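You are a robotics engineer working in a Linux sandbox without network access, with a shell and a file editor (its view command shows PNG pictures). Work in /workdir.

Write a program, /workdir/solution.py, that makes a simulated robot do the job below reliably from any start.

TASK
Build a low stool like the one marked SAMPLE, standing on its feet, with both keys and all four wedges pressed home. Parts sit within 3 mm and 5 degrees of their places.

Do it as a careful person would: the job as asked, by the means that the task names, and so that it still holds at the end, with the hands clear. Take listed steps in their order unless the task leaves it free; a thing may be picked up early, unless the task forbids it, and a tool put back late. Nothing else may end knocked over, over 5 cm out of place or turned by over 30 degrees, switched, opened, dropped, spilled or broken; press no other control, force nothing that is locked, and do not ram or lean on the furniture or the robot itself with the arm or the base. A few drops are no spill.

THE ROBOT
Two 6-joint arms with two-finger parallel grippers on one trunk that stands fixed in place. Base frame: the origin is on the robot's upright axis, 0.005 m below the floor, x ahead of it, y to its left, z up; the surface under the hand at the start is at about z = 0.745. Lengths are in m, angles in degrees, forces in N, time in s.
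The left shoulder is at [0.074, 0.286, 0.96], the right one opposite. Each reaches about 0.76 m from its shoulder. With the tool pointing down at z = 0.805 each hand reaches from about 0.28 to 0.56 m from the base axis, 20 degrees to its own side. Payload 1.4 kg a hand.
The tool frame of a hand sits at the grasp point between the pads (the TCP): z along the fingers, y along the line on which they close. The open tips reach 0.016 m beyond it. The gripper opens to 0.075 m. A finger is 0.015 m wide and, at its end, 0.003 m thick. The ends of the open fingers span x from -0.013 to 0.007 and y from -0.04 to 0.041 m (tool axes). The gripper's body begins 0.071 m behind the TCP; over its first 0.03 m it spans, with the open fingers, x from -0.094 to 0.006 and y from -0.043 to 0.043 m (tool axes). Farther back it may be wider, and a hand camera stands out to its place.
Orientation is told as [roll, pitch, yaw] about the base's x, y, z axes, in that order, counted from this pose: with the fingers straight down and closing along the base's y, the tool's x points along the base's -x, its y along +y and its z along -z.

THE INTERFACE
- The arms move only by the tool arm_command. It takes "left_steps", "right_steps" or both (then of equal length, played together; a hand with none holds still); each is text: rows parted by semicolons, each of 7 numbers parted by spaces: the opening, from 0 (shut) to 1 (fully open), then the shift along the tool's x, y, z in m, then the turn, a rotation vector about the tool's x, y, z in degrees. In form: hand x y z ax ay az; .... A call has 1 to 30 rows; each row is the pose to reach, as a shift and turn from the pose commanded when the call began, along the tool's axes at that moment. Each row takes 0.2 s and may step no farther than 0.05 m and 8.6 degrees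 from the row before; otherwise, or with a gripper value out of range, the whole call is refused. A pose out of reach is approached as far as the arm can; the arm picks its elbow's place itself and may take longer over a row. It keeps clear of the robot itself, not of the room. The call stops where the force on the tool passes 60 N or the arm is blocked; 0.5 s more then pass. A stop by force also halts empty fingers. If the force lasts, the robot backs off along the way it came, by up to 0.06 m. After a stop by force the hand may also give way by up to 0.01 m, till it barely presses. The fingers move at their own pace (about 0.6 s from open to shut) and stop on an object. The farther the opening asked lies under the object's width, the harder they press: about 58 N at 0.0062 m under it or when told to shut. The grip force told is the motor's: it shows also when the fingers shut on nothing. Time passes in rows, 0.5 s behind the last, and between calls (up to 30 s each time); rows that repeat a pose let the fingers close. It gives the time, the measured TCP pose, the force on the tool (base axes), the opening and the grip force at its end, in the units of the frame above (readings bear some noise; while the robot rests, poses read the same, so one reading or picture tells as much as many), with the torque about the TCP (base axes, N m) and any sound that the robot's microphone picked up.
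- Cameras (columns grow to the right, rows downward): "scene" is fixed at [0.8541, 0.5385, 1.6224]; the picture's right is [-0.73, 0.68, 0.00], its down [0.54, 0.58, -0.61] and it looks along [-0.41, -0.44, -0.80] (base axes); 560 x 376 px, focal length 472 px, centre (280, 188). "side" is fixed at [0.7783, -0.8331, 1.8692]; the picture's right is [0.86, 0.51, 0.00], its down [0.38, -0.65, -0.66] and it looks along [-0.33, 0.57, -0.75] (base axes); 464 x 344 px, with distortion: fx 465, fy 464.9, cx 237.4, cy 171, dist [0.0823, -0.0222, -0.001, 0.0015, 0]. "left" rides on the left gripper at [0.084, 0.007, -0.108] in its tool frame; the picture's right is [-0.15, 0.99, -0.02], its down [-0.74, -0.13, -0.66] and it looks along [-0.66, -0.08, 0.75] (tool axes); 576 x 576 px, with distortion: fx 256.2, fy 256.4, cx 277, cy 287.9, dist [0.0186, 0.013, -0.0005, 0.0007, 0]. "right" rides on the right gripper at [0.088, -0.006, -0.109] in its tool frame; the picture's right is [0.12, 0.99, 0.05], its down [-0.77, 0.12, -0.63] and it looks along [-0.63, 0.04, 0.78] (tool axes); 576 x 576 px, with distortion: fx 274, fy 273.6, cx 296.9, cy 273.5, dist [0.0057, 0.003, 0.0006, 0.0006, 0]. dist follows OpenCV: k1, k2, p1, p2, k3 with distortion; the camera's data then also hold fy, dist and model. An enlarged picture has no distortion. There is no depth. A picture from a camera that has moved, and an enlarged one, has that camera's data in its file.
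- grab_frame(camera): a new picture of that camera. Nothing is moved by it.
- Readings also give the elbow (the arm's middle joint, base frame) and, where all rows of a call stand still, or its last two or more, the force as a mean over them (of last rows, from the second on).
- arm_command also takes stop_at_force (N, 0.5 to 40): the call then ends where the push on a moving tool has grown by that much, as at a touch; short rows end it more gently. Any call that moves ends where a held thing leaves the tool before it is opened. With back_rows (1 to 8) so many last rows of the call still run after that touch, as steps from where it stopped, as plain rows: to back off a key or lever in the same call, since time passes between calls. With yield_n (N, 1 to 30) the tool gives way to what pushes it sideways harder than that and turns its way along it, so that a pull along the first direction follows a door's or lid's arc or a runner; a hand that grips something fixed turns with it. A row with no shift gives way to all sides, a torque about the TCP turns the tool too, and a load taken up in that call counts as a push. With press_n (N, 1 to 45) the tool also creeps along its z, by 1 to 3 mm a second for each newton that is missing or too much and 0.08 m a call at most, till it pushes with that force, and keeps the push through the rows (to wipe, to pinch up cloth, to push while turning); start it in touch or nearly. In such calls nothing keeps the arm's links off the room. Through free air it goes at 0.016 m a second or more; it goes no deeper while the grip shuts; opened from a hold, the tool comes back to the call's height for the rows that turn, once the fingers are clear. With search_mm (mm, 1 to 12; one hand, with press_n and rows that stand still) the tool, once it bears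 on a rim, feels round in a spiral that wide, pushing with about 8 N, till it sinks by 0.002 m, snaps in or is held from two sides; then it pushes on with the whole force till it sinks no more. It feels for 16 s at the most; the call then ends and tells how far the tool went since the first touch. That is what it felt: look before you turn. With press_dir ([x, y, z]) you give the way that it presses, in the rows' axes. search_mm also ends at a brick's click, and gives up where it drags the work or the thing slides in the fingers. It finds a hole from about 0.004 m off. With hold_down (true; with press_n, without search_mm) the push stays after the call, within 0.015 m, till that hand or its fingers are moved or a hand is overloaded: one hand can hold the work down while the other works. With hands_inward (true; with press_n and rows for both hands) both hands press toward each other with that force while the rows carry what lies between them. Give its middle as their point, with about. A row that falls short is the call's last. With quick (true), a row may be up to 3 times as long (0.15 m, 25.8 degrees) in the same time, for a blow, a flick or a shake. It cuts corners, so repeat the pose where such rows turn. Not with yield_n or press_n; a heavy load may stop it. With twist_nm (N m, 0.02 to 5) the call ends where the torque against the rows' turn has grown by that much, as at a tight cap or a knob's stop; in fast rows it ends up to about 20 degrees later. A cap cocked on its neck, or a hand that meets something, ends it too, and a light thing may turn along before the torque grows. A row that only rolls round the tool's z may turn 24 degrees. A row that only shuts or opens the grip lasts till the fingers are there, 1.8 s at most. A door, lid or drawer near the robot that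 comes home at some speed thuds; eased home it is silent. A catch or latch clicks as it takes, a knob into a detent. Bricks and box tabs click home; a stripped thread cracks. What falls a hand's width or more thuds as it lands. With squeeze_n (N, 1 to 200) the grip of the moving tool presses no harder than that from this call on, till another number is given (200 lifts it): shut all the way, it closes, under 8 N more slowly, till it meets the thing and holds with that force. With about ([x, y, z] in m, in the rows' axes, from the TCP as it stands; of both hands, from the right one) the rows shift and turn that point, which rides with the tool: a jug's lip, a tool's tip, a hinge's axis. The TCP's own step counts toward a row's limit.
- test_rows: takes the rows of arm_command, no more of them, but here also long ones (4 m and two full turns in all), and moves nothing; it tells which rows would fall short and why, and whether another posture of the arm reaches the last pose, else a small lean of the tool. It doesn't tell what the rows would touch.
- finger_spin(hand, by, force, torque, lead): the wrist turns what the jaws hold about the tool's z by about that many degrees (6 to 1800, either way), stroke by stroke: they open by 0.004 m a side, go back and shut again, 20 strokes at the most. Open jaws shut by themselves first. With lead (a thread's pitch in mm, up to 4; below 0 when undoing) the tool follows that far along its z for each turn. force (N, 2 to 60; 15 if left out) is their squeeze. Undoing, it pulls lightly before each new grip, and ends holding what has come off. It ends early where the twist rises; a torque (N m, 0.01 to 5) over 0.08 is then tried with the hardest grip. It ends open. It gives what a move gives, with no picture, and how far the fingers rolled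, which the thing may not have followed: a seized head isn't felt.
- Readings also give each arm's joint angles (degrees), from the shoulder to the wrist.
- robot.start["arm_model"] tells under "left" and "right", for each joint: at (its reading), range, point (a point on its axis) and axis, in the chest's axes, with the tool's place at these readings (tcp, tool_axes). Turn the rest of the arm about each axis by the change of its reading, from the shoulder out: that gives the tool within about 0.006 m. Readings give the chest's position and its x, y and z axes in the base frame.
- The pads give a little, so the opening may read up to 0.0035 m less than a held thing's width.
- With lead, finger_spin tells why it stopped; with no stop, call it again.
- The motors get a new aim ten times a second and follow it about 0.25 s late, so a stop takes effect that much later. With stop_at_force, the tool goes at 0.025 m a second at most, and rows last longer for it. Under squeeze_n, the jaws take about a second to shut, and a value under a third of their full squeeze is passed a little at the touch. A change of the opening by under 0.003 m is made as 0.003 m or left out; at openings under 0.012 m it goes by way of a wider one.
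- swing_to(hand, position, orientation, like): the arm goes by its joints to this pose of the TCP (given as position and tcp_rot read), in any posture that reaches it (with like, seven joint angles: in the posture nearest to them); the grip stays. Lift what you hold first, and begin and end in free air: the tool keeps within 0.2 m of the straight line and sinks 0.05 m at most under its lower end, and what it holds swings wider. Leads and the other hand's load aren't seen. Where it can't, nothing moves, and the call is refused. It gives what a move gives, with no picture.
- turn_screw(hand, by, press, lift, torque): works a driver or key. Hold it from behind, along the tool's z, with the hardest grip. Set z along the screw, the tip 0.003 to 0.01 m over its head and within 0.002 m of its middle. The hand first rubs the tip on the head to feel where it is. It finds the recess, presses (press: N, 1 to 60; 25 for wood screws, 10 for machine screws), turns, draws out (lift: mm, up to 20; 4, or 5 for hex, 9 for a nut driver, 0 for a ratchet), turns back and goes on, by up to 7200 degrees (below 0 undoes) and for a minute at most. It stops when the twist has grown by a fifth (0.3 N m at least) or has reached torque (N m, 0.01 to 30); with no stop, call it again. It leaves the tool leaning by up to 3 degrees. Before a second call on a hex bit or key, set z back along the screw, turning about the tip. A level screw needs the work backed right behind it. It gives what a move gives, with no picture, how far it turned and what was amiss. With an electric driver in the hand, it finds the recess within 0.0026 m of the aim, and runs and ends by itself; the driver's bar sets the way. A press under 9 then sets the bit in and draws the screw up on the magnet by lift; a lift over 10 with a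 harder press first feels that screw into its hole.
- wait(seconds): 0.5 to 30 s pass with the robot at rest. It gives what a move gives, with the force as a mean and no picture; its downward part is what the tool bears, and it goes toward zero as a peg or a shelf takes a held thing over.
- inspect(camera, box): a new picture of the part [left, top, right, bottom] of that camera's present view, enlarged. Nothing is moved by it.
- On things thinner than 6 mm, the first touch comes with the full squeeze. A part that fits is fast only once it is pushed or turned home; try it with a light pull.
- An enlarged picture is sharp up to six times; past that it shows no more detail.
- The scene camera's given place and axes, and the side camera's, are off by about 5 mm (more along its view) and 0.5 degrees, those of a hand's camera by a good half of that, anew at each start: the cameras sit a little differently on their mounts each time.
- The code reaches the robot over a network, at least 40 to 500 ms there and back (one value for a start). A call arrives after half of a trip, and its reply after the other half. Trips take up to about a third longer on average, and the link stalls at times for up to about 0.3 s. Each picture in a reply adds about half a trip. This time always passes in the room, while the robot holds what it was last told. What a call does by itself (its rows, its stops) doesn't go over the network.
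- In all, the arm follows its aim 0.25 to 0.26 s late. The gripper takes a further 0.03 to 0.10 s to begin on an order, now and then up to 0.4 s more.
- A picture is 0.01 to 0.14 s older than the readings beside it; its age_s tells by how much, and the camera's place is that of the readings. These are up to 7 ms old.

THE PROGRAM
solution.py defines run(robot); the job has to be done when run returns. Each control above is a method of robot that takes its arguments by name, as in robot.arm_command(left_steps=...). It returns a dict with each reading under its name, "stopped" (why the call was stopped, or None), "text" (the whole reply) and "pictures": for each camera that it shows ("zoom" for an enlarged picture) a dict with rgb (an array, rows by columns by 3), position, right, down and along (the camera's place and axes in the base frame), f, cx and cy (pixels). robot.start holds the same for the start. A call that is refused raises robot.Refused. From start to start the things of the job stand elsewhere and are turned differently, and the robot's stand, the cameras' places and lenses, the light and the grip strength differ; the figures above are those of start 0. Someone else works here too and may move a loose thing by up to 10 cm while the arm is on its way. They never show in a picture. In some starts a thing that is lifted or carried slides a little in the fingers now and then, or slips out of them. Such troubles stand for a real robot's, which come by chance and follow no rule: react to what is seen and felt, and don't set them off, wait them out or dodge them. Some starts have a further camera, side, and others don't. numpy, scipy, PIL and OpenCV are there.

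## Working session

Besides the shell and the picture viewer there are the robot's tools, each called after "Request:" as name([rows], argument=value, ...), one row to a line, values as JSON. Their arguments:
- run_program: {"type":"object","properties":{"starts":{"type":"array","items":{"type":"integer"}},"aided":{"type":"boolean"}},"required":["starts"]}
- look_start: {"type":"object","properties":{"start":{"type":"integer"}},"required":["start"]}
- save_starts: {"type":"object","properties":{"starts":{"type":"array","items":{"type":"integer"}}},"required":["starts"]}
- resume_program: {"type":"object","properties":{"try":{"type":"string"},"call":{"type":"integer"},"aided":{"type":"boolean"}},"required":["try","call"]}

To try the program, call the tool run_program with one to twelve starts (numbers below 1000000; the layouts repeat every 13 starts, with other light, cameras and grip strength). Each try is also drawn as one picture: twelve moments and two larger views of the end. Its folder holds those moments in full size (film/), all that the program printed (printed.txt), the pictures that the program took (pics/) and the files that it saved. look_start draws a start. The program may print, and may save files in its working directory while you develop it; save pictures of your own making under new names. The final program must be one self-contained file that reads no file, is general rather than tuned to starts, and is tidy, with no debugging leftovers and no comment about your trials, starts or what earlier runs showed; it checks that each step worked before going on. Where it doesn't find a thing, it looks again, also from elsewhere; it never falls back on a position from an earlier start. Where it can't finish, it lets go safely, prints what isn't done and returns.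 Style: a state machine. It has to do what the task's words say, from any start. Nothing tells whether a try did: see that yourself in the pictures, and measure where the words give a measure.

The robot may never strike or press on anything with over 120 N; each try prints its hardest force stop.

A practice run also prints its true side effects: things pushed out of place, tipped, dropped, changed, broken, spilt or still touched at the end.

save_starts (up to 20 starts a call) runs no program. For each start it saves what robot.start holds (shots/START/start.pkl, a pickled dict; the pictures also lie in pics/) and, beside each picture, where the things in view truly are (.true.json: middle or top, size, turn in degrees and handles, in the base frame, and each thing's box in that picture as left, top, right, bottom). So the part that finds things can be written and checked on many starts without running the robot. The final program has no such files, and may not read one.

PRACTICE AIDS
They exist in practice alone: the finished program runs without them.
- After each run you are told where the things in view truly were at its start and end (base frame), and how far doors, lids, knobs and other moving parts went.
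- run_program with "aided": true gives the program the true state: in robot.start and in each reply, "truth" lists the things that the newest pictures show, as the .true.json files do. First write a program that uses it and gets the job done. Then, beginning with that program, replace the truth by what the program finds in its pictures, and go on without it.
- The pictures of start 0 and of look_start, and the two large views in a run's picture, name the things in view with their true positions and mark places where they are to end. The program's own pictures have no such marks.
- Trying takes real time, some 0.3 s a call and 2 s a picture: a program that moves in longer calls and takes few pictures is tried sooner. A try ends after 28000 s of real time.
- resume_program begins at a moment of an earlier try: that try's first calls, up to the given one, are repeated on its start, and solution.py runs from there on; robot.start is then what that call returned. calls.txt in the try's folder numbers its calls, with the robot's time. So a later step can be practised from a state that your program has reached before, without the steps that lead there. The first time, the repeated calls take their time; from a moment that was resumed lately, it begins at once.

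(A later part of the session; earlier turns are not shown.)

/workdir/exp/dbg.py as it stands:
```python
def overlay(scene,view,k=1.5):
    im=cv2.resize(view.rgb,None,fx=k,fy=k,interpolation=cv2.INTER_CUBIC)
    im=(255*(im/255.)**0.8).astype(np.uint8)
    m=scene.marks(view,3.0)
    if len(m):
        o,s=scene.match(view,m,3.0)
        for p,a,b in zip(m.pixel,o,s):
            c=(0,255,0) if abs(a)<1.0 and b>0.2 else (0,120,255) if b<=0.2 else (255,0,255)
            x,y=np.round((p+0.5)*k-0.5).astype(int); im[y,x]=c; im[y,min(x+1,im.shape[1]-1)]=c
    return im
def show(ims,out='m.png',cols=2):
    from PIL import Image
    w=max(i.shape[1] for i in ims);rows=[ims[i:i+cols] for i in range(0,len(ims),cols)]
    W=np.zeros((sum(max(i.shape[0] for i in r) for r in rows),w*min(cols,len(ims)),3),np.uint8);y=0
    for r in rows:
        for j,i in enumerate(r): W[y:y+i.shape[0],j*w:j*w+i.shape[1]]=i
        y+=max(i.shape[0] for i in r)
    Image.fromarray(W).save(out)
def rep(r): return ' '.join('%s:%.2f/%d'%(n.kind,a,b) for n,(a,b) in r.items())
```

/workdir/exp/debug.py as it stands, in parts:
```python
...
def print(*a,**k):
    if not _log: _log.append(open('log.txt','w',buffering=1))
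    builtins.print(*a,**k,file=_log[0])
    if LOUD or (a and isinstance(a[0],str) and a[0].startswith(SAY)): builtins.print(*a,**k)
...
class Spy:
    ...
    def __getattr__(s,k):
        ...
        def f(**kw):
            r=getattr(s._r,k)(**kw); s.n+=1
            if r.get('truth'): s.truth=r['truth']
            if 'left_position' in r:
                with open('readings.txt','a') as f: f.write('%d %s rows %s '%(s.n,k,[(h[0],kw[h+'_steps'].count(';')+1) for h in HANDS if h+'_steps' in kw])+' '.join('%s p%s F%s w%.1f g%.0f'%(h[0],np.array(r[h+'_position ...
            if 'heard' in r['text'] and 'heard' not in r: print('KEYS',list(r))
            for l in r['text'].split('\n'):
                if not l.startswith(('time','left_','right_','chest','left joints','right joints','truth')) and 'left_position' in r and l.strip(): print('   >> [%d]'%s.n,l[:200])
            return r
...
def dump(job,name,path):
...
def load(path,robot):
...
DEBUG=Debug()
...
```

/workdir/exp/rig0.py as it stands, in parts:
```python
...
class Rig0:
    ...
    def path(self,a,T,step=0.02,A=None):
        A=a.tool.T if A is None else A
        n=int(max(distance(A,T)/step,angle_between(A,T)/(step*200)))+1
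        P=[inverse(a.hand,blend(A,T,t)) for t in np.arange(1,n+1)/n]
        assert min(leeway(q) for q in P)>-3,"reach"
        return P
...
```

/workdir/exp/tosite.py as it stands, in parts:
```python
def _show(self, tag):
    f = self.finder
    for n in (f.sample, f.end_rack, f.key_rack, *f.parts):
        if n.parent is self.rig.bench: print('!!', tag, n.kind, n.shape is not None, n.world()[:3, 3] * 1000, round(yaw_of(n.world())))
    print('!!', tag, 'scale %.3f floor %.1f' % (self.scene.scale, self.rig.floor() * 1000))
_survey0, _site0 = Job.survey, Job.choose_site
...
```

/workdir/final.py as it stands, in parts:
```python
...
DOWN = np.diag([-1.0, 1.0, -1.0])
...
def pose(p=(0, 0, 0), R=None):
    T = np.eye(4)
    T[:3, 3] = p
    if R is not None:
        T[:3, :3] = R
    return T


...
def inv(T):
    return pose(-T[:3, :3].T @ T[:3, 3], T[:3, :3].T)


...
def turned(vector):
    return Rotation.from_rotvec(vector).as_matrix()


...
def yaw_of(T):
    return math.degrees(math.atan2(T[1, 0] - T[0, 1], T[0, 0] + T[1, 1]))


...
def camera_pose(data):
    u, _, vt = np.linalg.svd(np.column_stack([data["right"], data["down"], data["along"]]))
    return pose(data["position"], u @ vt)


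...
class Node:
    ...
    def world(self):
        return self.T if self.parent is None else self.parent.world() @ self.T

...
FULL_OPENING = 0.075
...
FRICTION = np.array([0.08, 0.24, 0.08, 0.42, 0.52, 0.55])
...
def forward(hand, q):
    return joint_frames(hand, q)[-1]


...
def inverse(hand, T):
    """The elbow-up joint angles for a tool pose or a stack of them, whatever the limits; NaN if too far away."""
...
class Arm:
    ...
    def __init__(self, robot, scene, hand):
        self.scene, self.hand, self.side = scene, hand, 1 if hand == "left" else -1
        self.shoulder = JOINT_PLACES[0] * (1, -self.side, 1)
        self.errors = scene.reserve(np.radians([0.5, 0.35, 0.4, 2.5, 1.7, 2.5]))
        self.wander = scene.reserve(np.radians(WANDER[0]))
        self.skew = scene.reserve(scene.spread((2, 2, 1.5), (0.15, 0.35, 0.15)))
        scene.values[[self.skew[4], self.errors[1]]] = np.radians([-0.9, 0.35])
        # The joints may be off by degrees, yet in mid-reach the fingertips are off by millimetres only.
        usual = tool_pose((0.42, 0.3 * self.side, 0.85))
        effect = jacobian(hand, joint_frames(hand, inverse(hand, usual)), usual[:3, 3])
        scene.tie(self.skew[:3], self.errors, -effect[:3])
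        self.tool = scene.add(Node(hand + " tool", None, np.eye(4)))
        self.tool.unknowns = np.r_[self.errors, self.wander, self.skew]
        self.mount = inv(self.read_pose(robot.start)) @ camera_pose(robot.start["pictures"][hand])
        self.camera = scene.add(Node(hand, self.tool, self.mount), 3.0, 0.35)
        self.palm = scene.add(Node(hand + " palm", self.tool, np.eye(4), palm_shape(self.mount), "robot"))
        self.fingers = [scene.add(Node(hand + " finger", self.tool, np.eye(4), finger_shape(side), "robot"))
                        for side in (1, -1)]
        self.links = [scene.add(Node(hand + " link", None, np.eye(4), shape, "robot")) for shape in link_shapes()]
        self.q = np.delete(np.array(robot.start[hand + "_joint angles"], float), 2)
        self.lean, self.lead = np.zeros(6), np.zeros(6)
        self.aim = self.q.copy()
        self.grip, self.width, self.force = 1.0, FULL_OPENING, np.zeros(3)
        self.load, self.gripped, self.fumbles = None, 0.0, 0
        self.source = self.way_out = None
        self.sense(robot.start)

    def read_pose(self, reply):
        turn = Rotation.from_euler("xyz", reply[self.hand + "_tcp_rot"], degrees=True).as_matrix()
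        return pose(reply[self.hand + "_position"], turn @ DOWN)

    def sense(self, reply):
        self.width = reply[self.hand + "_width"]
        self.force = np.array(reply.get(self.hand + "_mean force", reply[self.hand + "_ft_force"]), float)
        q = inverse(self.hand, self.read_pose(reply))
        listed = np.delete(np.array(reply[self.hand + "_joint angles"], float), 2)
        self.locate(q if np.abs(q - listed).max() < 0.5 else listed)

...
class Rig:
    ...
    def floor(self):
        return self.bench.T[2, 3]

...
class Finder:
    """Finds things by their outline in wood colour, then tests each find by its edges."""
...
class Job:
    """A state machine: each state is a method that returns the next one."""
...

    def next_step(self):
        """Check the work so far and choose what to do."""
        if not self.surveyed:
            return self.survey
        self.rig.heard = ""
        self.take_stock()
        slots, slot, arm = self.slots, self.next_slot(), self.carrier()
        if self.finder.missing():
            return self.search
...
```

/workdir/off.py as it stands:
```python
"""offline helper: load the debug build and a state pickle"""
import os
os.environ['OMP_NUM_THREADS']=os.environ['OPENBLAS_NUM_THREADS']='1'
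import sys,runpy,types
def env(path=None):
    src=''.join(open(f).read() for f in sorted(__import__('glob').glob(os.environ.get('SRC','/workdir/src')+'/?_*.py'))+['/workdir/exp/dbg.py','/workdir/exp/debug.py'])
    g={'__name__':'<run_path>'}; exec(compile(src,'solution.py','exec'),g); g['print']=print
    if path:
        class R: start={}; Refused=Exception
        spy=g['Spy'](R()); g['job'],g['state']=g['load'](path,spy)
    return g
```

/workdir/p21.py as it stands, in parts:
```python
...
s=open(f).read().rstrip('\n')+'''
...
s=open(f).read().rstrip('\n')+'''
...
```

View /workdir/runs/109_start130/pics/004_scene.png

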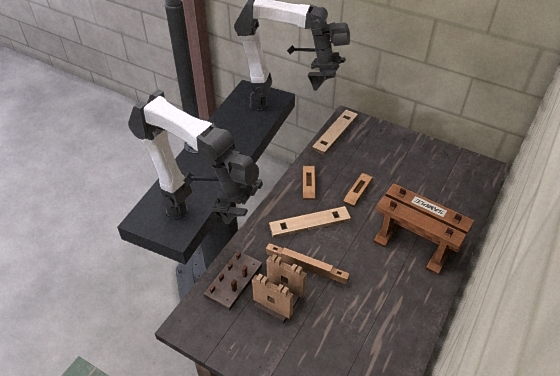

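```bash
cd /workdir && cat runs/109_start130/pics/010_left.json; echo; cat runs/109_start130/pics/047_zoom.json; echo; sed -n 1,60p endfit.py; wc -l runs/109_start130/calls.txt; ls runs/109_start130/; grep -n "class View" -A45 src/d_vision.py
```

```text
{"position": [0.2964, 0.2029, 1.0691], "right": [0.0837, 0.9962, 0.0241], "down": [0.7718, -0.0801, 0.6308], "along": [0.6303, -0.0341, -0.7756], "f": 272.3, "cx": 273.7, "cy": 287.4, "fy": 272.7, "dist": [0.0648, -0.0092, 0.0003, 0.0017, 0], "model": "radial", "age_s": 0.049}
{"position": [0.807, -1.146, 2.1341], "right": [0.9128, 0.4084, 0.0], "down": [0.2986, -0.6675, -0.6822], "along": [-0.2786, 0.6227, -0.7312], "f": 1885.6, "cx": 81.0, "cy": -310.3, "age_s": 0.063}
"""endfit.py run x y floor yaw scale groups(comma lists of picture names): fit a finished stool to saved pictures"""
import sys,json,cv2,numpy as np
from solution_v15 import *
np.set_printoptions(precision=1,suppress=True)
run,x,y,fl,yaw,s=sys.argv[1],*map(float,sys.argv[2:7])
sc=Scene(s,0.005); bench=sc.add(Node('bench',None,pose((0,0,fl))),0.001,0.001)
st=sc.add(Node('stool',bench,flat_pose(x,y,0,yaw)),0.01,0.01); slots=make_slots()
for sl in slots:
    pin=sl.kind in PINS
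    sl.part=sc.add(Node(sl.kind,st,sl.home(s),SHAPES[sl.kind],'wood'),2 if pin else .5,4 if pin else 1 if sl.kind=='stretcher' else .4)
for grp in sys.argv[7:]:
    ds=[]
    for n in grp.split(','):
        d=json.load(open(f'{run}/pics/{n}.json')); d['rgb']=cv2.imread(f'{run}/pics/{n}.png')[...,::-1].copy(); ds.append(d)
    cam=sc.add(Node('cam',None,camera_pose(ds[0])),10,3); views=[View(d,cam) for d in ds]
    base,cov=sc.snapshot(),sc.cov.copy(); best=None; rng=np.random.default_rng(0); T0=cam.T
    for k in range(25):
        sc.restore(base); sc.cov=cov.copy()
        cam.T=T0@pose(rng.normal(0,.004,3)*(k>0),turned(np.radians(rng.normal(0,2.5,3))*(k>0)+1e-9))
        sc.fit(views[:1]); sc.cov=cov.copy(); r=sc.fit(views); sh=sum(a*b for a,b in r.values())/max(sum(b for a,b in r.values()),1)
        if best is None or sh>best[0]: best=sh,sc.snapshot(),sc.cov.copy()
        if sh>.93: break
    sc.restore(best[1]); sc.cov=best[2]; print(grp,'agreement %.2f'%best[0])
ref=slots[STRETCHER].part.world()@inv(slots[STRETCHER].home(sc.scale))
for sl in slots[2:]:
  for nm,R in (('stretcher',ref),('stool',st.world())):
    D=inv(R@sl.home(sc.scale))@sl.part.world(); m=SHAPES[sl.kind].middle*sc.scale
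    print('%-9s'%sl.kind,'vs',nm,'origin',D[:3,3]*1000,'middle',(apply(D,m)-m)*1000,'rot',np.degrees(rotvec(D)),end=' | ')
  print()
print({('%s%d'%(n.kind,i)):(round(a,2),round(b)) for i,(n,(a,b)) in enumerate(sc.agreement(views).items())})
im=cv2.resize((255*(ds[-1]['rgb'][...,::-1]/255.)**.6).astype(np.uint8),None,fx=3,fy=3,interpolation=cv2.INTER_CUBIC)
for p in sc.marks(views[-1],4.0).pixel: cv2.circle(im,(int(3*p[0]),int(3*p[1])),1,(0,255,0),-1)
cv2.imwrite('m.png',im[:900,300:1500])
292 runs/109_start130/calls.txt
calls.txt
film
film.png
pics
printed.txt
solution.py
21:class View:
22-    """A picture without distortion, tied to the node of its camera."""
23-
24-    def __init__(self, data, camera):
25-        self.camera = camera
26-        self.focal = np.array([data["f"], data.get("fy", data["f"])], float)
27-        self.centre = np.array([data["cx"], data["cy"]], float) - 0.5
28-        rgb = np.ascontiguousarray(data["rgb"])
29-        shown = np.full(rgb.shape[:2], 255, np.uint8)
30-        if data.get("dist") is not None:
31-            K = np.array([[self.focal[0], 0, self.centre[0]], [0, self.focal[1], self.centre[1]], [0, 0, 1]])
32-            rgb, shown = (cv2.undistort(image, K, np.asarray(data["dist"], float)) for image in (rgb, shown))
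33-        self.border = cv2.distanceTransform(np.pad(shown[1:-1, 1:-1] // 255, 1), cv2.DIST_C, 3)
34-        self.rgb = rgb
35-        self.size = np.array(rgb.shape[1::-1])
36-        red, green, blue = np.moveaxis(rgb.astype(np.float32), 2, 0)
37-        self.colour = np.dstack([(red + green + blue) / 3, 1.5 * (red - green), 0.7 * (green - blue)])
38-        # High on wood and low on the bench, whatever the exposure and the colour cast.
39-        self.wood = 3.0 * np.log((red + 25) / (green + 25)) + 0.6 * np.log(red + 25)
40-        self._slopes = {}
41-
42-    def frozen(self):
43-        """The same picture, its camera staying where it is now."""
44-        view = copy.copy(self)
45-        view.camera, view._slopes = Node(self.camera.kind, None, self.camera.world()), {}
46-        return view
47-
48-    def project(self, points):
49-        """Pixels of points given in the camera's own axes."""
50-        return self.centre + self.focal * points[..., :2] / np.maximum(points[..., 2:], 1e-3)
51-
52-    def rays(self, pixels):
53-        return np.concatenate([(pixels - self.centre) / self.focal, np.ones(pixels.shape[:-1] + (1,))], -1)
54-
55-    def inside(self, pixels, margin=0.0):
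56-        column, row = np.moveaxis(np.clip(pixels, 0, self.size - 1).astype(int), -1, 0)
57-        return self.border[row, column] > margin
58-
59-    def slopes(self, blur):
60-        """Steps of woodiness and of brightness along columns and rows, at a blur in pixels."""
61-        if blur not in self._slopes:
62-            layers = cv2.GaussianBlur(np.dstack([self.wood, np.log(self.colour[..., 0] + 25)]), (0, 0), blur)
63-            steps = [cv2.Sobel(layers, cv2.CV_32F, dx, 1 - dx, ksize=3) * (2.5 * blur / 8) for dx in (1, 0)]
64-            self._slopes[blur] = np.dstack(steps)
65-        return self._slopes[blur]
66-
```

```bash
cd /workdir && cat > replay.py <<'EOF'
"""replay.py run start : feed a try's pictures to the program offline"""
import sys,json,glob,pickle,os
import off; g=off.env(); globals().update(g)
import cv2,numpy as np
run,start=sys.argv[1:3]
os.makedirs('/tmp/rp',exist_ok=True)
st=pickle.load(open(f'shots/{start}/start.pkl','rb'))
files=sorted(glob.glob(f'/workdir/{run}/pics/*.json'),key=lambda f:int(os.path.basename(f).split('_')[0]))
def rd(f):
    d=json.load(open(f)); d['rgb']=cv2.imread(f[:-4]+'png')[...,::-1].copy(); return d
for f in files:
    if os.path.basename(f).startswith('000'): st['pictures'][os.path.basename(f)[4:-5]]=rd(f)
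files=[f for f in files if not os.path.basename(f).startswith('000')]
class R:
    Refused=Exception; start=st; i=0; job=None
    def nxt(s,name):
        f=files[s.i]; s.i+=1
        if name not in f: raise SystemExit('diverged at %s wanted %s'%(f,name))
        return {'pictures':{name:rd(f)},'text':''}
    def grab_frame(s,camera): return s.nxt(camera)
    def inspect(s,camera,box): return s.nxt('zoom')
    def arm_command(s,**k):
        r={'stopped':None,'text':''}
        for h,a in s.job.rig.arms.items():
            q=a.q
            if h+'_steps' in k:
                row=np.array(k[h+'_steps'].split(';')[-1].split(),float)
                q=inverse(h,forward(h,a.aim)@pose(row[1:4],turned(np.radians(row[4:])+1e-12)))-FRICTION*a.lean
                f=next((f for f in files[s.i:] if f.endswith(h+'.json')),None)
                if f:
                    q2=inverse(h,camera_pose(json.load(open(f)))@inv(a.mount))
                    if np.abs(q2-q).max()<6: q=q2
            T=forward(h,q)
            r.update({h+'_position':T[:3,3],h+'_tcp_rot':Rotation.from_matrix(T[:3,:3]@DOWN.T).as_euler('xyz',degrees=True),h+'_width':a.grip*FULL_OPENING,h+'_ft_force':[0,0,0],h+'_grasp_force':0,h+'_joint angles':np.insert(q,2,0)})
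        return r
os.chdir('/tmp/rp')
r=R(); spy=Spy(r); DEBUG.z0=0.7473; job=r.job=Job(spy)
def tell():
    f=job.finder
    print('pic',os.path.basename(files[r.i-1]),'scale %.3f floor %.1f'%(job.scene.scale,job.rig.floor()*1000))
    for n in (f.sample,f.end_rack,f.key_rack,*f.parts[:5]): print('  ',n.kind,n.shape is not None,n.world()[:3,3]*1000,round(yaw_of(n.world())))
if __name__!='x':
    _t=Finder.trial
    def trial(s,views,node,T,spread):
        o=_t(s,views,node,T,spread)
        if 'rack' in node.kind: print('    trial',node.kind,views[0].camera.kind,T[:2,3]*1000,round(yaw_of(T)),'%.2f'%o[0],o[1][0][s.scene.nodes.index(node)][:2,3]*1000)
        return o
    Finder.trial=trial
    state=job.survey
    for k in range(int(sys.argv[3])):
        print('STATE',state.__name__)
        try: state=state()
        except Setback as e: print('SETBACK',e); state=job.recover
        finally: tell(); dump(job,'next_step','/tmp/rp/s%d.pkl'%k)
EOF
time python3 replay.py runs/109_start130 130 3 2>&1 | cut -c1-200
```

```text
STATE survey
    trial end rack scene [ 462. -392.] 84 0.38 [ 474.7 -390.1]
    trial end rack scene [ 462. -368.] 0 0.52 [ 461.4 -373.8]
    trial end rack scene [ 462. -344.] 24 0.49 [ 459.1 -341.9]
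    trial key rack scene [ 458.1 -534.5] -7 0.07 [ 458.1 -534.5]
    trial key rack scene [ 465.3 -206.7] 173 0.37 [ 462.2 -207. ]
    trial key rack side [ 453.  -524.9] -7 0.18 [ 453.  -524.9]
    trial key rack side [ 459.9 -192.5] 173 0.25 [ 458.1 -197.8]
  look 0 [6] csLR   l:chi1/2.1mm r:chi2/1.6mm   low: end rack:0.50/28 end:0.34/109 end:0.32/75
    trial key rack scene [ 455.2 -546.1] -6 0.07 [ 455.2 -546.1]
    trial key rack scene [ 459.5 -220.1] 174 0.25 [ 460.4 -219.5]
    trial key rack side [ 455.2 -546.1] -6 0.12 [ 455.2 -546.1]
    trial key rack side [ 459.5 -220.1] 174 0.20 [ 455.1 -218.2]
    trial key rack left [ 455.2 -546.1] -6 0.00 [ 455.2 -546.1]
    trial key rack left [ 459.5 -220.1] 174 0.00 [ 459.5 -220.1]
    trial key rack right [ 455.2 -546.1] -6 0.09 [ 455.2 -546.1]
    trial key rack right [ 459.5 -220.1] 174 0.12 [ 459.5 -220.1]
  look 1 [8] L   l:chi0/0.6mm   low: 
    trial key rack left [ 455.3 -545.7] -6 0.00 [ 455.3 -545.7]
    trial key rack left [ 459.7 -220. ] 174 0.09 [ 459.7 -220. ]
  look 2 [10] L   l:chi1/1.1mm   low: 
    trial key rack left [ 454.9 -546.2] -6 0.00 [ 454.9 -546.2]
    trial key rack left [ 458.9 -220.9] 174 0.00 [ 458.9 -220.9]
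  look 3 [12] L   l:chi4/1.5mm   low: 
    trial key rack left [ 454.7 -546.6] -6 0.00 [ 454.7 -546.6]
    trial key rack left [ 459.2 -221.5] 174 0.00 [ 459.2 -221.5]
  look 4 [14] L   l:chi0/0.3mm   low: end:0.39/21 end:0.21/20
    trial key rack left [ 454.7 -546.9] -6 0.34 [ 443.9 -547.7]
    trial key rack left [ 459.2 -221.7] 174 0.19 [ 466.  -255.2]
  look 5 [16] L   l:chi1/0.7mm   low: end rack:0.40/7 end:0.48/8 end:0.09/19
    trial key rack left [ 454.7 -546.8] -6 0.21 [ 454.7 -546.8]
    trial key rack left [ 459.1 -221.6] 174 0.00 [ 459.1 -221.6]
  look 6 [19] R   r:chi1/0.9mm   low: end rack:0.40/22 end:0.14/54 end:0.24/43
    trial key rack right [ 454.3 -546.7] -6 0.00 [ 454.3 -546.7]
    trial key rack right [ 458.7 -221.6] 174 0.12 [ 458.7 -221.6]
  look 7 [21] R   r:chi1/1.4mm   low: end:0.13/18
    trial key rack right [ 454.  -546.8] -6 0.00 [ 454.  -546.8]
    trial key rack right [ 458.3 -221.6] 174 0.15 [ 423.9 -219.5]
  look 8 [23] R   r:chi1/0.5mm   low: end:0.35/50 end:0.36/37
    trial key rack right [ 454.4 -546.7] -6 0.17 [ 454.2 -549.4]
    trial key rack right [ 457.6 -221.6] 174 0.06 [ 457.6 -221.6]
  look 9 [25] R   r:chi0/0.5mm   low: 
    trial key rack right [ 454.2 -546.9] -6 0.00 [ 454.2 -546.9]
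    trial key rack right [ 457.6 -221.5] 174 0.03 [ 457.6 -221.5]
  look 10 [27] R   r:chi1/0.8mm   low: end rack:0.51/18 end:0.11/86 end:0.08/31
    trial key rack right [ 454.2 -546.9] -6 0.00 [ 454.2 -546.9]
    trial key rack right [ 457.5 -221.3] 174 0.09 [ 457.5 -221.3]
pic 034_right.json scale 0.988 floor 747.2
   sample True [792.   -8.6 747.2] 169
   end rack True [ 455.8 -384.1  747.2] -6
   key rack False [  0.   -0.  747.2] 0
   board True [357.  399.3 747.2] 81
   board True [440.  -81.5 747.2] 40
   stretcher True [ 497.5 -252.9  747.2] -1
   foot True [544.8 133.4 747.2] 173
   foot True [364.9  92.3 747.2] 23
STATE next_step
  look 11 [30] cs     low: end rack:0.54/15 end:0.43/55 end:0.40/46
pic 038_side.json scale 0.988 floor 747.2
   sample True [792.   -8.6 747.2] 169
   end rack True [ 455.8 -384.2  747.2] -6
   key rack False [  0.   -0.  747.2] 0
   board True [357.  399.4 747.2] 81
   board True [440.  -81.5 747.2] 40
   stretcher True [ 497.4 -252.9  747.2] -1
   foot True [544.8 133.4 747.2] 173
   foot True [364.9  92.3 747.2] 23
STATE search
  look 12 [34] csLR   l:chi0/0.7mm r:chi0/0.5mm   low: end rack:0.46/32 end:0.29/123 end:0.26/107
    trial key rack scene [ 454.  -547.3] -6 0.07 [ 454.  -547.3]
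    trial key rack scene [ 457.5 -221.5] 174 0.24 [ 458.3 -221.8]
    trial key rack side [ 454.  -547.3] -6 0.12 [ 454.  -547.3]
    trial key rack side [ 457.5 -221.5] 174 0.16 [ 452.8 -218.9]
    trial key rack left [ 454.  -547.3] -6 0.21 [ 453.2 -543.9]
    trial key rack left [ 457.5 -221.5] 174 0.14 [ 457.5 -221.5]
    trial key rack right [ 454.  -547.3] -6 0.00 [ 454.  -547.3]
    trial key rack right [ 457.5 -221.5] 174 0.13 [ 457.5 -221.5]
  spot [ 667.6 -451.8  762. ] of 4
  look 13 [40] LLRc   l:chi1/1.3mm r:chi0/0.1mm   low: end rack:0.47/76 end:0.20/112 end:0.10/393
    trial key rack left [ 453.9 -547.3] -6 0.12 [ 453.9 -547.3]
    trial key rack left [ 457.7 -221.6] 174 0.14 [ 457.7 -221.6]
  look 14 [45] RRc   r:chi1/1.2mm   low: end rack:0.18/38 end:0.17/103 end:0.18/9
    trial key rack right [ 453.4 -546.9] -6 0.04 [ 453.4 -546.9]
    trial key rack right [ 457.3 -221.4] 174 0.00 [ 457.3 -221.4]
  look 15 [49] RRc   r:chi0/0.0mm   low: end rack:0.27/16 end:0.12/7 end:0.20/26
    trial key rack right [ 453.4 -547. ] -6 0.33 [ 447.9 -548.3]
    trial key rack right [ 457.3 -221.4] 174 0.00 [ 457.3 -221.4]
  spot [ 621.9 -318.7  762.2] of 7
  look 16 [56] LLRcs   l:chi1/1.4mm r:chi0/0.4mm   low: end rack:0.29/90 end:0.12/293 end:0.12/510
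    trial key rack left [ 453.5 -547. ] -6 0.09 [ 453.5 -547. ]
    trial key rack left [ 457.3 -221.5] 174 0.20 [ 457.3 -221.5]
  look 17 [63] RLRcs   l:chi1/0.6mm r:chi1/0.3mm   low: end rack:0.14/84 end:0.18/143 end:0.17/416
    trial key rack right [ 453.5 -547. ] -6 0.05 [ 453.5 -547. ]
    trial key rack right [ 457.3 -221.6] 174 0.24 [ 462.6 -221.1]
  look 18 [69] RLRcs   l:chi0/0.1mm r:chi0/0.2mm   low: end rack:0.15/55 end:0.14/116 end:0.16/438
    trial key rack right [ 453.5 -547. ] -6 0.22 [ 453.5 -547. ]
    trial key rack right [ 457.2 -221.6] 174 0.21 [ 457.2 -221.6]
  spot [ 489.4 -743.3  762.3] of 16
  look 19 [72] RR   r:chi2/1.2mm   low: 
    trial key rack right [ 453.4 -546.8] -6 0.06 [ 453.4 -546.8]
    trial key rack right [ 457.1 -221.5] 174 0.00 [ 457.1 -221.5]
  look 20 [75] RR   r:chi0/0.6mm   low: end rack:0.33/14 end:0.20/35 end:0.23/32
    trial key rack right [ 453.3 -546.8] -6 0.02 [ 453.3 -546.8]
    trial key rack right [ 457.1 -221.5] 174 0.00 [ 457.1 -221.5]
  look 21 [78] RR   r:chi0/0.0mm   low: 
    trial key rack right [ 453.3 -546.8] -6 0.00 [ 453.3 -546.8]
    trial key rack right [ 457.1 -221.5] 174 0.00 [ 457.1 -221.5]
  spot [ 727.2 -304.7  762.3] of 18
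  look 22 [85] LLRcs   l:chi2/1.0mm r:chi0/0.3mm   low: end:0.01/63 end:0.05/235 end rack:0.00/5
    trial key rack left [ 453.3 -547.1] -6 0.00 [ 453.3 -547.1]
    trial key rack left [ 457.2 -221.6] 174 0.10 [ 457.2 -221.6]
  look 23 [92] RLRcs   l:chi0/0.5mm r:chi1/0.8mm   low: end rack:0.00/5 end:0.33/11
    trial key rack right [ 453.3 -546.9] -6 0.00 [ 453.3 -546.9]
    trial key rack right [ 457.2 -221.5] 174 0.22 [ 457.2 -221.5]
  look 24 [98] RLRcs   l:chi0/0.2mm r:chi3/1.9mm   low: end:0.14/63
    trial key rack right [ 453.4 -546.9] -6 0.00 [ 453.4 -546.9]
    trial key rack right [ 457.3 -221.4] 174 0.21 [ 457.3 -221.4]
SETBACK the key rack can't be found
pic 116_zoom.json scale 0.988 floor 747.3
   sample True [791.2  -8.7 747.3] 169
   end rack True [ 455.4 -384.2  747.3] -6
   key rack False [  0.   -0.  747.3] 0
   board True [356.4 399.2 747.3] 81
   board True [439.3 -81.6 747.3] 40
   stretcher True [ 496.8 -252.9  747.3] -1
   foot True [544.2 133.3 747.3] 173
   foot True [364.3  92.3 747.3] 23
real	0m28.358s
user	0m27.946s
sys	0m0.717s
```

```bash
cd /workdir && sed -n 66,449p src/d_vision.py
```

```text
class Node:
    """A frame in the scene, posed against its parent; with a shape, it is a thing whose place is known."""

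    def __init__(self, kind, parent, T, shape=None, stuff=None):
        self.kind, self.parent, self.T, self.shape, self.stuff = kind, parent, T, shape, stuff
        self.unknowns, self.basis = None, np.eye(6)

    @property
    def tracked(self):
        return self.shape is not None and self.stuff != "robot"

    def world(self):
        return self.T if self.parent is None else self.parent.world() @ self.T

    def chain(self):
        return [self] + ([] if self.parent is None else self.parent.chain())


class Marks:
    """Points on the visible edges of things in one view, as arrays of equal length."""

    def __init__(self, **arrays):
        self.__dict__.update(arrays)

    def __len__(self):
        return len(self.pixel)

    def __getitem__(self, which):
        return Marks(**{name: values[which] for name, values in self.__dict__.items()})


class Scene:
    """The poses of things, hands and cameras and the parts' scale, with their joint covariance."""

    def __init__(self, scale, scale_spread):
        self.nodes = []
        self.scale = scale
        self.values = np.zeros(1)
        self.cov = np.array([[scale_spread ** 2]])

    # -- bookkeeping ---------------------------------------------------------

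    def reserve(self, spreads):
        """Add plain unknowns to the estimate and return their indices."""
        start = len(self.cov)
        self.cov = np.pad(self.cov, (0, len(spreads)))
        self.cov[start:, start:] = np.diag(np.square(spreads))
        self.values = np.pad(self.values, (0, len(spreads)))
        return np.arange(start, len(self.cov))

    def tie(self, unknowns, others, matrix):
        """Expect some unknowns to follow others linearly."""
        mixing = np.eye(len(self.cov))
        mixing[np.ix_(unknowns, others)] = matrix
        self.cov = mixing @ self.cov @ mixing.T

    @staticmethod
    def spread(millimetres, degrees):
        return np.r_[np.broadcast_to(millimetres, 3) / 1000, np.radians(np.broadcast_to(degrees, 3))]

    def add(self, node, millimetres=None, degrees=None):
        if millimetres is not None:
            node.unknowns = self.reserve(self.spread(millimetres, degrees))
        self.nodes.append(node)
        return node

    def loosen(self, node, millimetres, degrees, axes=None):
        """Allow that a node has moved along and about its own axes, or those of some pose."""
        R = np.eye(3) if axes is None else node.world()[:3, :3].T @ axes[:3, :3]
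        root = np.kron(np.eye(2), R) * self.spread(millimetres, degrees)
        self.cov[np.ix_(node.unknowns, node.unknowns)] += root @ root.T

    def reset(self, node, parent, T, millimetres, degrees, axes=None):
        """Forget what was known of a node and pose it afresh."""
        node.parent, node.T = parent, T
        self.cov[node.unknowns, :] = self.cov[:, node.unknowns] = 0
        self.loosen(node, millimetres, degrees, axes)

    def family(self, root):
        return [node for node in self.nodes if root in node.chain()]

    def size_of(self, node):
        return 1.0 if node.stuff == "robot" else self.scale

    def solid(self, node, T=None):
        return Solid(node.shape, self.size_of(node), node.world() if T is None else T)

    def snapshot(self):
        return [node.T for node in self.nodes], self.scale, self.values

    def restore(self, base, step=None):
        poses, self.scale, self.values = base
        if step is not None:
            self.scale, self.values = self.scale + step[0], self.values + step
        for node, T in zip(self.nodes, poses):
            if step is not None and node.unknowns is not None:
                twist = node.basis @ step[node.unknowns]
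                T = T @ pose(twist[:3], turned(twist[3:]))
            node.T = T

    def motion(self, node, points):
        """How points fixed to a node move in the world with each unknown."""
        result = np.zeros((len(points), 3, len(self.cov)))
        for link in node.chain():
            if link.unknowns is not None:
                T = link.world()
                swept = np.cross(T[:3, :3].T, (points - T[:3, 3])[:, None]).transpose(0, 2, 1)
                result[:, :, link.unknowns] = T[:3, :3] @ link.basis[:3] + swept @ link.basis[3:]
        return result

    # -- what a view should show ---------------------------------------------

    def cast(self, view, pixels):
        """Depth, index of the thing (-1 for none) and surface normal behind each pixel."""
        camera = view.camera.world()
        rays = view.rays(pixels) @ camera[:3, :3].T
        lengths = np.linalg.norm(rays, axis=1)
        depth, owner = np.full(len(rays), np.inf), np.full(len(rays), -1)
        normal = np.tile(Z, (len(rays), 1))
        for index, node in enumerate(self.nodes):
            if node.shape is None:
                continue
            T, size = node.world(), self.size_of(node)
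            offset = apply(T, node.shape.middle * size) - camera[:3, 3]
            reach = offset @ offset - (node.shape.radius * size) ** 2
            near = np.flatnonzero((rays @ offset / lengths > math.sqrt(max(reach, 0))) | (reach < 0))
            if len(near):
                t, n = node.shape.cast(apply(inv(T), camera[:3, 3]) / size, rays[near] @ T[:3, :3] / size)
                first = t < depth[near]
                hit = near[first]
                depth[hit], owner[hit], normal[hit] = t[first], index, n[first] @ T[:3, :3].T
        return depth, owner, normal

    def marks(self, view, spacing=6.0):
        """Sample the edges that the view should show, with their response to the unknowns."""
        camera = view.camera.world()
        back = inv(camera)
        owner, edge, where, points, heading = [], [], [], [], []
        for index, node in enumerate(self.nodes):
            if not node.tracked:
                continue
            ends = apply(back @ node.world(), node.shape.edges * self.size_of(node))
            pixels = view.project(ends)
            lengths = np.linalg.norm(pixels[:, 1] - pixels[:, 0], axis=1)
            shown = np.all((pixels.max(1) > 0) & (pixels.min(1) < view.size), axis=1) & (ends[..., 2].max(1) > 0.03)
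            counts = np.where(shown & (lengths > 3), np.clip(lengths / spacing, 1, 150), 0).astype(int)
            which = np.repeat(np.arange(len(ends)), counts)
            t = (np.arange(len(which)) - np.repeat(np.cumsum(counts) - counts, counts) + 0.5) / counts[which]
            owner.append(np.full(len(which), index))
            edge.append(which)
            where.append(t)
            heading.append(ends[which, 1] - ends[which, 0])
            points.append(ends[which, 0] + t[:, None] * heading[-1])
        m = Marks(owner=np.concatenate(owner), edge=np.concatenate(edge), where=np.concatenate(where),
                  point=np.vstack(points), heading=np.vstack(heading), pixel=view.project(np.vstack(points)))
        m = m[view.inside(m.pixel, 5) & (m.point[:, 2] > 0.03)]
        m = m[self.cast(view, m.pixel)[0] > m.point[:, 2] - 0.0006]
        m.tangent = view.project(m.point + 1e-3 * m.heading) - m.pixel
        m.tangent /= np.linalg.norm(m.tangent, axis=1, keepdims=True)
        m.normal = m.tangent[:, ::-1] * (-1, 1)
        m = self._classify(view, m)
        world = apply(camera, m.point)
        lens = np.zeros((len(m), 2, 3))
        lens[:, 0, 0], lens[:, 1, 1] = view.focal[:, None] / m.point[:, 2]
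        lens[:, :, 2] = -(m.pixel - view.centre) / m.point[:, 2:]
        moved = -self.motion(view.camera, world)
        for index in np.unique(m.owner):
            node, own = self.nodes[index], m.owner == index
            moved[own] += self.motion(node, world[own])
            moved[own, :, 0] = (world[own] - node.world()[:3, 3]) / self.scale
        m.flow = lens @ camera[:3, :3].T @ moved
        m.across = np.einsum("ni,nij->nj", m.normal, m.flow)
        return m

    def _classify(self, view, m):
        """Keep the marks that part two unlike surfaces; say which side is wood or lit."""
        offsets = np.array([-2.5, -0.4, 0.4, 2.5])[:, None, None]
        depth, owner, normal = self.cast(view, (m.pixel + offsets * m.normal).reshape(-1, 2))
        depth, owner, normal = depth.reshape(4, -1), owner.reshape(4, -1), normal.reshape(4, -1, 3)
        stuff = np.array([node.stuff for node in self.nodes] + ["bench"], object)[owner]
        alike = (owner[:-1] == owner[1:]) & (np.sum(normal[:-1] * normal[1:], axis=2) > 0.9)
        steady = alike | ((owner[:-1] == owner[1:]) & (stuff[1:] == "robot"))
        jump = np.abs(np.minimum(depth[1], 9) - np.minimum(depth[2], 9)) > 0.004
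        dark = np.array([node.kind in PINS for node in self.nodes] + [False])[owner]
        pale = ~dark & ((stuff == "wood") | (stuff == "rack"))
        paler, lit = (dark[1] & pale[2]) * 1.0 - (dark[2] & pale[1]), normal[2, :, 2] - normal[1, :, 2]
        m.wood = np.where(paler == 0, (stuff[2] == "wood") * 1.0 - (stuff[1] == "wood"), 0.0)
        m.lit = np.sign(paler + np.where((stuff[1] == stuff[2]) & ~jump & (np.abs(lit) > 0.5), np.sign(lit), 0.0))
        m.bold = (m.wood != 0) | (paler != 0)
        m.clean = steady[0] & steady[2]
        masked = (stuff == "robot") & (depth < m.point[:, 2])
        return m[(~alike[1] | jump) & ~masked.any(0)]

    # -- coarse search -------------------------------------------------------

    @staticmethod
    def _scores(view, m, shifts, blur):
        """How well each set of shifted marks lies on steps of the picture."""
        pixels = m.pixel + shifts
        slopes = lookup(view.slopes(blur), pixels)
        across = slopes[..., :2] * m.normal[:, :1] + slopes[..., 2:] * m.normal[:, 1:]
        along = slopes[..., :2] * m.tangent[:, :1] + slopes[..., 2:] * m.tangent[:, 1:]
        outline = across[..., 0] * m.wood
        outline = (outline - 0.5 * np.abs(along[..., 0])) / (np.abs(outline) + np.abs(along[..., 0]) + 0.35)
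        crease = np.abs(across[..., 1]) * np.where(across[..., 1] * m.lit < 0, 0.4, 1.0)
        crease = 0.6 * (crease - 0.7 * np.abs(along[..., 1])) / (crease + np.abs(along[..., 1]) + 0.15)
        return np.sum(np.where(m.wood != 0, outline, crease) * view.inside(pixels), axis=1)

    def search(self, sights, cov):
        """The step of the unknowns, within their covariance, that lays each view's marks best on its picture."""
        sights = [(view, m[np.unique(np.linspace(0, len(m) - 1, 260).astype(int))]) for view, m in sights if len(m)]
        if not sights:
            return np.zeros(len(cov))
        across = np.vstack([m.across for _, m in sights])
        variances, axes = np.linalg.eigh(cov)
        root = axes * np.sqrt(np.maximum(variances, 0))
        _, gains, modes = np.linalg.svd(across @ root / math.sqrt(len(across)), full_matrices=False)
        count = min(6, int(np.sum(gains > 0.5)))
        if count == 0 or gains[0] < 0.9:
            return np.zeros(len(cov))
        gains, basis = gains[:count], root @ modes[:count].T
        flows = [(m.flow @ basis).reshape(-1, count).T.astype(np.float32) for _, m in sights]

        def rate(guesses, blur):
            scores = [self._scores(view, m, (guesses.astype(np.float32) @ flow).reshape(len(guesses), -1, 2), blur)
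                      for (view, m), flow in zip(sights, flows)]
            far = np.linalg.norm(guesses, axis=1)
            return sum(scores) / len(across) - 0.003 * far ** 2 - 0.03 * np.maximum(far - 3.5, 0) ** 2

        blur = 1.5
        while np.prod(2 * np.round(2.8 * gains / (1.3 * blur)) + 1) > 3000:
            blur *= 2
        reaches = np.round(2.8 * gains / (1.3 * blur)).astype(int)
        grid = np.array(list(itertools.product(*[range(-r, r + 1) for r in reaches])), float)
        order = np.argsort(-rate(grid * 1.3 * blur / gains, blur))
        seeds = []
        for cell in grid[order[:60]]:
            if len(seeds) < 4 and all(np.abs(cell - other).max() > 1 for other in seeds):
                seeds.append(cell)
        guesses = np.array(seeds + [np.zeros(count)]) * 1.3 * blur / gains
        moves = np.vstack([np.zeros(count), np.eye(count), -np.eye(count)]) / gains
        while True:
            for stride in (0.8, 0.8, 0.8, 0.4, 0.4, 0.4):
                tried = guesses[:, None] + moves * stride * blur
                rates = rate(tried.reshape(-1, count), blur).reshape(len(guesses), -1)
                gain = np.maximum(rates - rates[:, :1], 0)
                merged = guesses + (gain / np.maximum(gain.max(1, keepdims=True), 1e-9)) @ moves * stride * blur
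                tried = np.concatenate([tried, merged[:, None]], axis=1)
                rates = np.column_stack([rates, rate(merged, blur)])
                guesses = tried[np.arange(len(guesses)), rates.argmax(1)]
            if blur <= 1.5:
                return basis @ guesses[rates.max(1).argmax()]
            blur /= 2

    def seek(self, views, node):
        """Search for one thing in all views together, everything else staying where it is."""
        marks, own = [self.marks(view) for view in views], np.isin(np.arange(len(self.cov)), node.unknowns)
        sights = [(view, m[m.owner == self.nodes.index(node)]) for view, m in zip(views, marks)]
        return self.search(sights, self.cov * np.outer(own, own))

    # -- fine fit ------------------------------------------------------------

    @staticmethod
    def match(view, m, reach):
        """For each mark, the offset of the likeliest step across it, and how marked that step is."""
        steps = np.arange(-reach - 1.5, reach + 1.6, 0.5)
        line = m.pixel[:, None] + steps[:, None] * m.normal[:, None]
        colour = np.mean([lookup(view.colour, line + k * m.tangent[:, None]) for k in (-2, -1, 0, 1, 2)], axis=0)
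        change = colour[:, 4:] + colour[:, 3:-1] - colour[:, 1:-3] - colour[:, :-4]
        steps = steps[2:-2]
        size = np.linalg.norm(change, axis=2)
        contrast = size / (colour[:, 2:-2, 0] + 30)
        woody = lookup(view.wood, line[:, 4:]) - lookup(view.wood, line[:, :-4])
        sense = (np.where(woody * m.wood[:, None] < 0, 0.15, 1.0)
                 * np.where(change[..., 0] * m.lit[:, None] < 0, 0.4, 1.0))
        peak = np.pad((size[:, 1:-1] >= size[:, :-2]) & (size[:, 1:-1] > size[:, 2:]), ((0, 0), (1, 1)))
        strength = peak * sense * contrast ** 2 / (contrast ** 2 + 0.2 ** 2)
        best = np.clip((strength * np.exp(-0.5 * (steps / (0.5 * reach)) ** 2)).argmax(1), 1, len(steps) - 2)
        rows = np.arange(len(m))
        before, at, after = (size[rows, best + k] for k in (-1, 0, 1))
        fraction = np.clip(0.5 * (before - after) / np.minimum(before - 2 * at + after, -1e-6), -0.5, 0.5)
        return steps[best] + 0.5 * fraction, strength[rows, best]

    def _weights(self, view, m, strength):
        """The information of each mark; marks along one edge share their errors."""
        _, line, counts = np.unique(m.owner * 1000 + m.edge, return_inverse=True, return_counts=True)
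        variance = 0.3 ** 2 + (0.00012 * view.focal[0] / m.point[:, 2]) ** 2
        return strength * np.where(m.clean, 1.0, 0.25) / variance / np.maximum(counts[line] / 3, 1)

    def _solve(self, views, base, step, reaches, skip=()):
        """Iterate the fit from a step; return the new step and the information gained."""
        for reach in reaches:
            self.restore(base, step)
            rows = []
            for view in views:
                m = self.marks(view)
                m = m[~np.isin(m.owner, skip)]
                if len(m):
                    offset, strength = self.match(view, m, reach)
                    rows.append((m.across, offset, self._weights(view, m, strength)))
            if not rows:
                return step, np.zeros_like(self.cov)
            J, offset, weight = (np.concatenate(column) for column in zip(*rows))
            target = offset + J @ step
            for width in (0.5 * reach, 0.35 * reach, 0.25 * reach):
                robust = weight / (1 + ((target - J @ step) / max(width, 0.7)) ** 2) ** 2
                information = J.T @ (J * robust[:, None])
                step = self.cov @ np.linalg.solve(np.eye(len(step)) + information @ self.cov, J.T @ (robust * target))
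        return step, information

    def agreement(self, views):
        """For each thing in view: the share of its marks that lie on a step, and their number."""
        tally = {}
        for view in views:
            m = self.marks(view)
            if len(m):
                offset, strength = self.match(view, m, 3.0)
                slack = np.maximum(1.0, 0.0003 * view.focal[0] / m.point[:, 2])
                good = (np.abs(offset) < slack) & (strength > 0.2)
                weight = np.where(m.bold, 1.0, 0.4) * np.where(m.clean, 1.0, 0.4)
                for index in np.unique(m.owner):
                    own = m.owner == index
                    tally[index] = tally.get(index, 0) + np.array([weight[own] @ good[own], weight[own].sum()])
        return {self.nodes[index]: (good / total, total) for index, (good, total) in tally.items()}

    def fit(self, views, step=None):
        """Update the estimate from simultaneous views, perhaps from a first step on; return each thing's agreement."""
        base = self.snapshot()
        if step is None:
            step, cov = np.zeros(len(self.cov)), self.cov
            for view in views:
                step, cov = self._lock_on(view, base, step, cov)
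        step, information = self._solve(views, base, step, (5.0, 3.0))
        self.restore(base, step)
        report = self.agreement(views)
        doubted = [self.nodes.index(node) for node, (share, _) in report.items() if share < 0.45]
        if doubted:
            step, information = self._solve(views, base, step, (3.0,), doubted)
            self.restore(base, step)
        self.cov = self._narrowed(self.cov, information)
        return report

    def measure(self, view, root):
        """Update the estimate from one thing alone that already lies on its picture."""
        base, skip = self.snapshot(), [index for index, node in enumerate(self.nodes) if root not in node.chain()]
        step, information = self._solve([view], base, np.zeros(len(self.cov)), (3.0,), skip)
        self.restore(base, step)
        self.cov = self._narrowed(self.cov, information)

    def _lock_on(self, view, base, step, cov):
        """Search for all things together, then for one after the other, each narrowing the next search."""
        self.restore(base, step)
        m = self.marks(view)
        if len(m) < 8:
            return step, cov
        own = [node.unknowns for node in view.camera.chain() if node.unknowns is not None]
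        shared = np.concatenate(own)
        camera_only = cov[:, shared] @ np.linalg.pinv(cov[np.ix_(shared, shared)], hermitian=True) @ cov[shared]
        jump = self.search([(view, m)], camera_only)
        if jump.any():
            step = step + jump
            cov = self._narrowed(cov, m.across.T @ m.across / (len(m) * 4.0 ** 2 / 6))
            self.restore(base, step)
            m = self.marks(view)
        start = step
        things, counts = np.unique(m.owner, return_counts=True)
        for index in things[np.argsort(-counts)]:
            part = m[m.owner == index]
            part.pixel = part.pixel + part.flow @ (step - start)
            if len(part) < 6:
                continue
            jump = self.search([(view, part)], cov)
            if jump.any():
                if self._scores(view, part, (part.flow @ jump)[None], 1.5)[0] > 0.2 * len(part):
                    step = step + jump
                    cov = self._narrowed(cov, part.across.T @ part.across / (len(part) * 1.5 ** 2 / 6))
        return step, cov

    @staticmethod
    def _narrowed(cov, information):
        cov = cov @ np.linalg.inv(np.eye(len(cov)) + information @ cov)
        return (cov + cov.T) / 2
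```

```bash
cd /workdir && ls shots | sort -n | tr '\n' ' '; ls *.py | tr '\n' ' '; ls exp; ls -d runs/*/ | wc -l; du -sh runs; grep -n "racked ends" -B2 -A6 src/c_parts.py
```

```text
0 1 2 3 4 5 6 7 8 9 10 11 12 13 14 15 16 17 18 19 20 21 22 23 24 25 26 27 28 29 30 31 32 62 67 127 130 cp.py e1.py e10.py e11.py e12.py e13.py e14.py e15.py e16.py e17.py e18.py e2.py e20.py e21.py e22.py e23.py e24.py e25.py e26.py e3.py e4.py e5.py e6.py e7.py e8.py e9.py ed.py endfit.py errs.py fin.py final.py fitdims.py k0.py k1.py k2.py k3.py k4.py kf.py ks.py ksim.py lint.py looks.py mont.py off.py p1.py p10.py p11.py p12.py p13.py p14.py p2.py p20.py p21.py p22.py p23.py p24.py p25.py p26.py p27.py p28.py p29.py p3.py p30.py p31.py p4.py p5.py p6.py p7.py p8.py p9.py patch.py replay.py snip.py solution.py solution_v13.py solution_v14.py solution_v15.py t1.py t10.py t11.py t12.py t13.py t14.py t15.py t16.py t17.py t18.py t2.py t20.py t21.py t22.py t23.py t24.py t25.py t26.py t27.py t28.py t3.py t30.py t31.py t4.py t40.py t41.py t42.py t43.py t44.py t5.py t50.py t51.py t52.py t53.py t6.py t60.py t61.py t62.py t63.py t64.py t65.py t66.py t67.py t7.py t70.py t71.py t8.py t80.py t81.py t82.py t83.py t84.py t85.py t86.py t87.py t9.py t90.py t91.py t92.py t93.py tr.py arg.py
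dbg.py
debug.py
dims.py
dropat.py
e1.py
e10.py
e11.py
e12.py
e13.py
e2.py
e3.py
e4.py
e5.py
e6.py
e7.py
e8.py
e9.py
inject.py
kin0.py
lab2.py
nolead.py
old_plan.py
patch.py
plot.py
proud.py
quiet.py
rests.py
rig0.py
rig1.py
stale.py
stopframe.py
stopkeys.py
stoptip.py
tipspy.py
tosite.py
x.py
x2.py
278
37G	runs
28-        "end rack": [box(-65, 65, -52, 52, 0, 22)],
29-        "key rack": [box(-95, 95, -47.5, 47.5, 0, 22)],
30:        "racked ends": mirrored([box(30, 50, -63, 63, 0, 140)], X),
31-    }
32-    trestle = [np.vstack(mirrored([toe], Y)) + (95, 0, 0), box(85, 105, -63, 63, 24, 134),
33-               box(105, 141, -12, 12, 63, 93), loft((105, 114.5, -5, 5, 57), (105, 122.5, -5, 5, 121))]
34-    wedged = [box(85, 105, 19, 49, 152, 154), box(85.5, 104.5, 31, 37, 154, 172)]
35-    seat = [box(-140, 140, 6, 62, 134, 152)] + mirrored(wedged, X)
36-    pieces["sample"] = mirrored(trestle, X) + mirrored(seat, Y) + [box(-85, 85, -12, 12, 56, 100)]
```

Request:
save_starts(starts=[101,102,103,104,105,106,107,108,109,110,111,112,113,114,115,116,117,118,119,120])

```text
shots/101: start.pkl, pics/000_scene.true.json, pics/000_right.true.json, pics/000_left.true.json, pics/000_side.true.json
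shots/102: start.pkl, pics/000_scene.true.json, pics/000_right.true.json, pics/000_left.true.json, pics/000_side.true.json
shots/103: start.pkl, pics/000_scene.true.json, pics/000_right.true.json, pics/000_left.true.json, pics/000_side.true.json
shots/104: start.pkl, pics/000_scene.true.json, pics/000_right.true.json, pics/000_left.true.json, pics/000_side.true.json
shots/105: start.pkl, pics/000_scene.true.json, pics/000_right.true.json, pics/000_left.true.json, pics/000_side.true.json
shots/106: start.pkl, pics/000_scene.true.json, pics/000_right.true.json, pics/000_left.true.json, pics/000_side.true.json
shots/107: start.pkl, pics/000_scene.true.json, pics/000_right.true.json, pics/000_left.true.json, pics/000_side.true.json
shots/108: start.pkl, pics/000_scene.true.json, pics/000_right.true.json, pics/000_left.true.json, pics/000_side.true.json
shots/109: start.pkl, pics/000_scene.true.json, pics/000_right.true.json, pics/000_left.true.json, pics/000_side.true.json
shots/110: start.pkl, pics/000_scene.true.json, pics/000_right.true.json, pics/000_left.true.json, pics/000_side.true.json
shots/111: start.pkl, pics/000_scene.true.json, pics/000_right.true.json, pics/000_left.true.json, pics/000_side.true.json
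shots/112: start.pkl, pics/000_scene.true.json, pics/000_right.true.json, pics/000_left.true.json, pics/000_side.true.json
shots/113: start.pkl, pics/000_scene.true.json, pics/000_right.true.json, pics/000_left.true.json, pics/000_side.true.json
shots/114: start.pkl, pics/000_scene.true.json, pics/000_right.true.json, pics/000_left.true.json, pics/000_side.true.json
shots/115: start.pkl, pics/000_scene.true.json, pics/000_right.true.json, pics/000_left.true.json, pics/000_side.true.json
shots/116: start.pkl, pics/000_scene.true.json, pics/000_right.true.json, pics/000_left.true.json, pics/000_side.true.json
shots/117: start.pkl, pics/000_scene.true.json, pics/000_right.true.json, pics/000_left.true.json, pics/000_side.true.json
shots/118: start.pkl, pics/000_scene.true.json, pics/000_right.true.json, pics/000_left.true.json, pics/000_side.true.json
shots/119: start.pkl, pics/000_scene.true.json, pics/000_right.true.json, pics/000_left.true.json, pics/000_side.true.json
shots/120: start.pkl, pics/000_scene.true.json, pics/000_right.true.json, pics/000_left.true.json, pics/000_side.true.json
```

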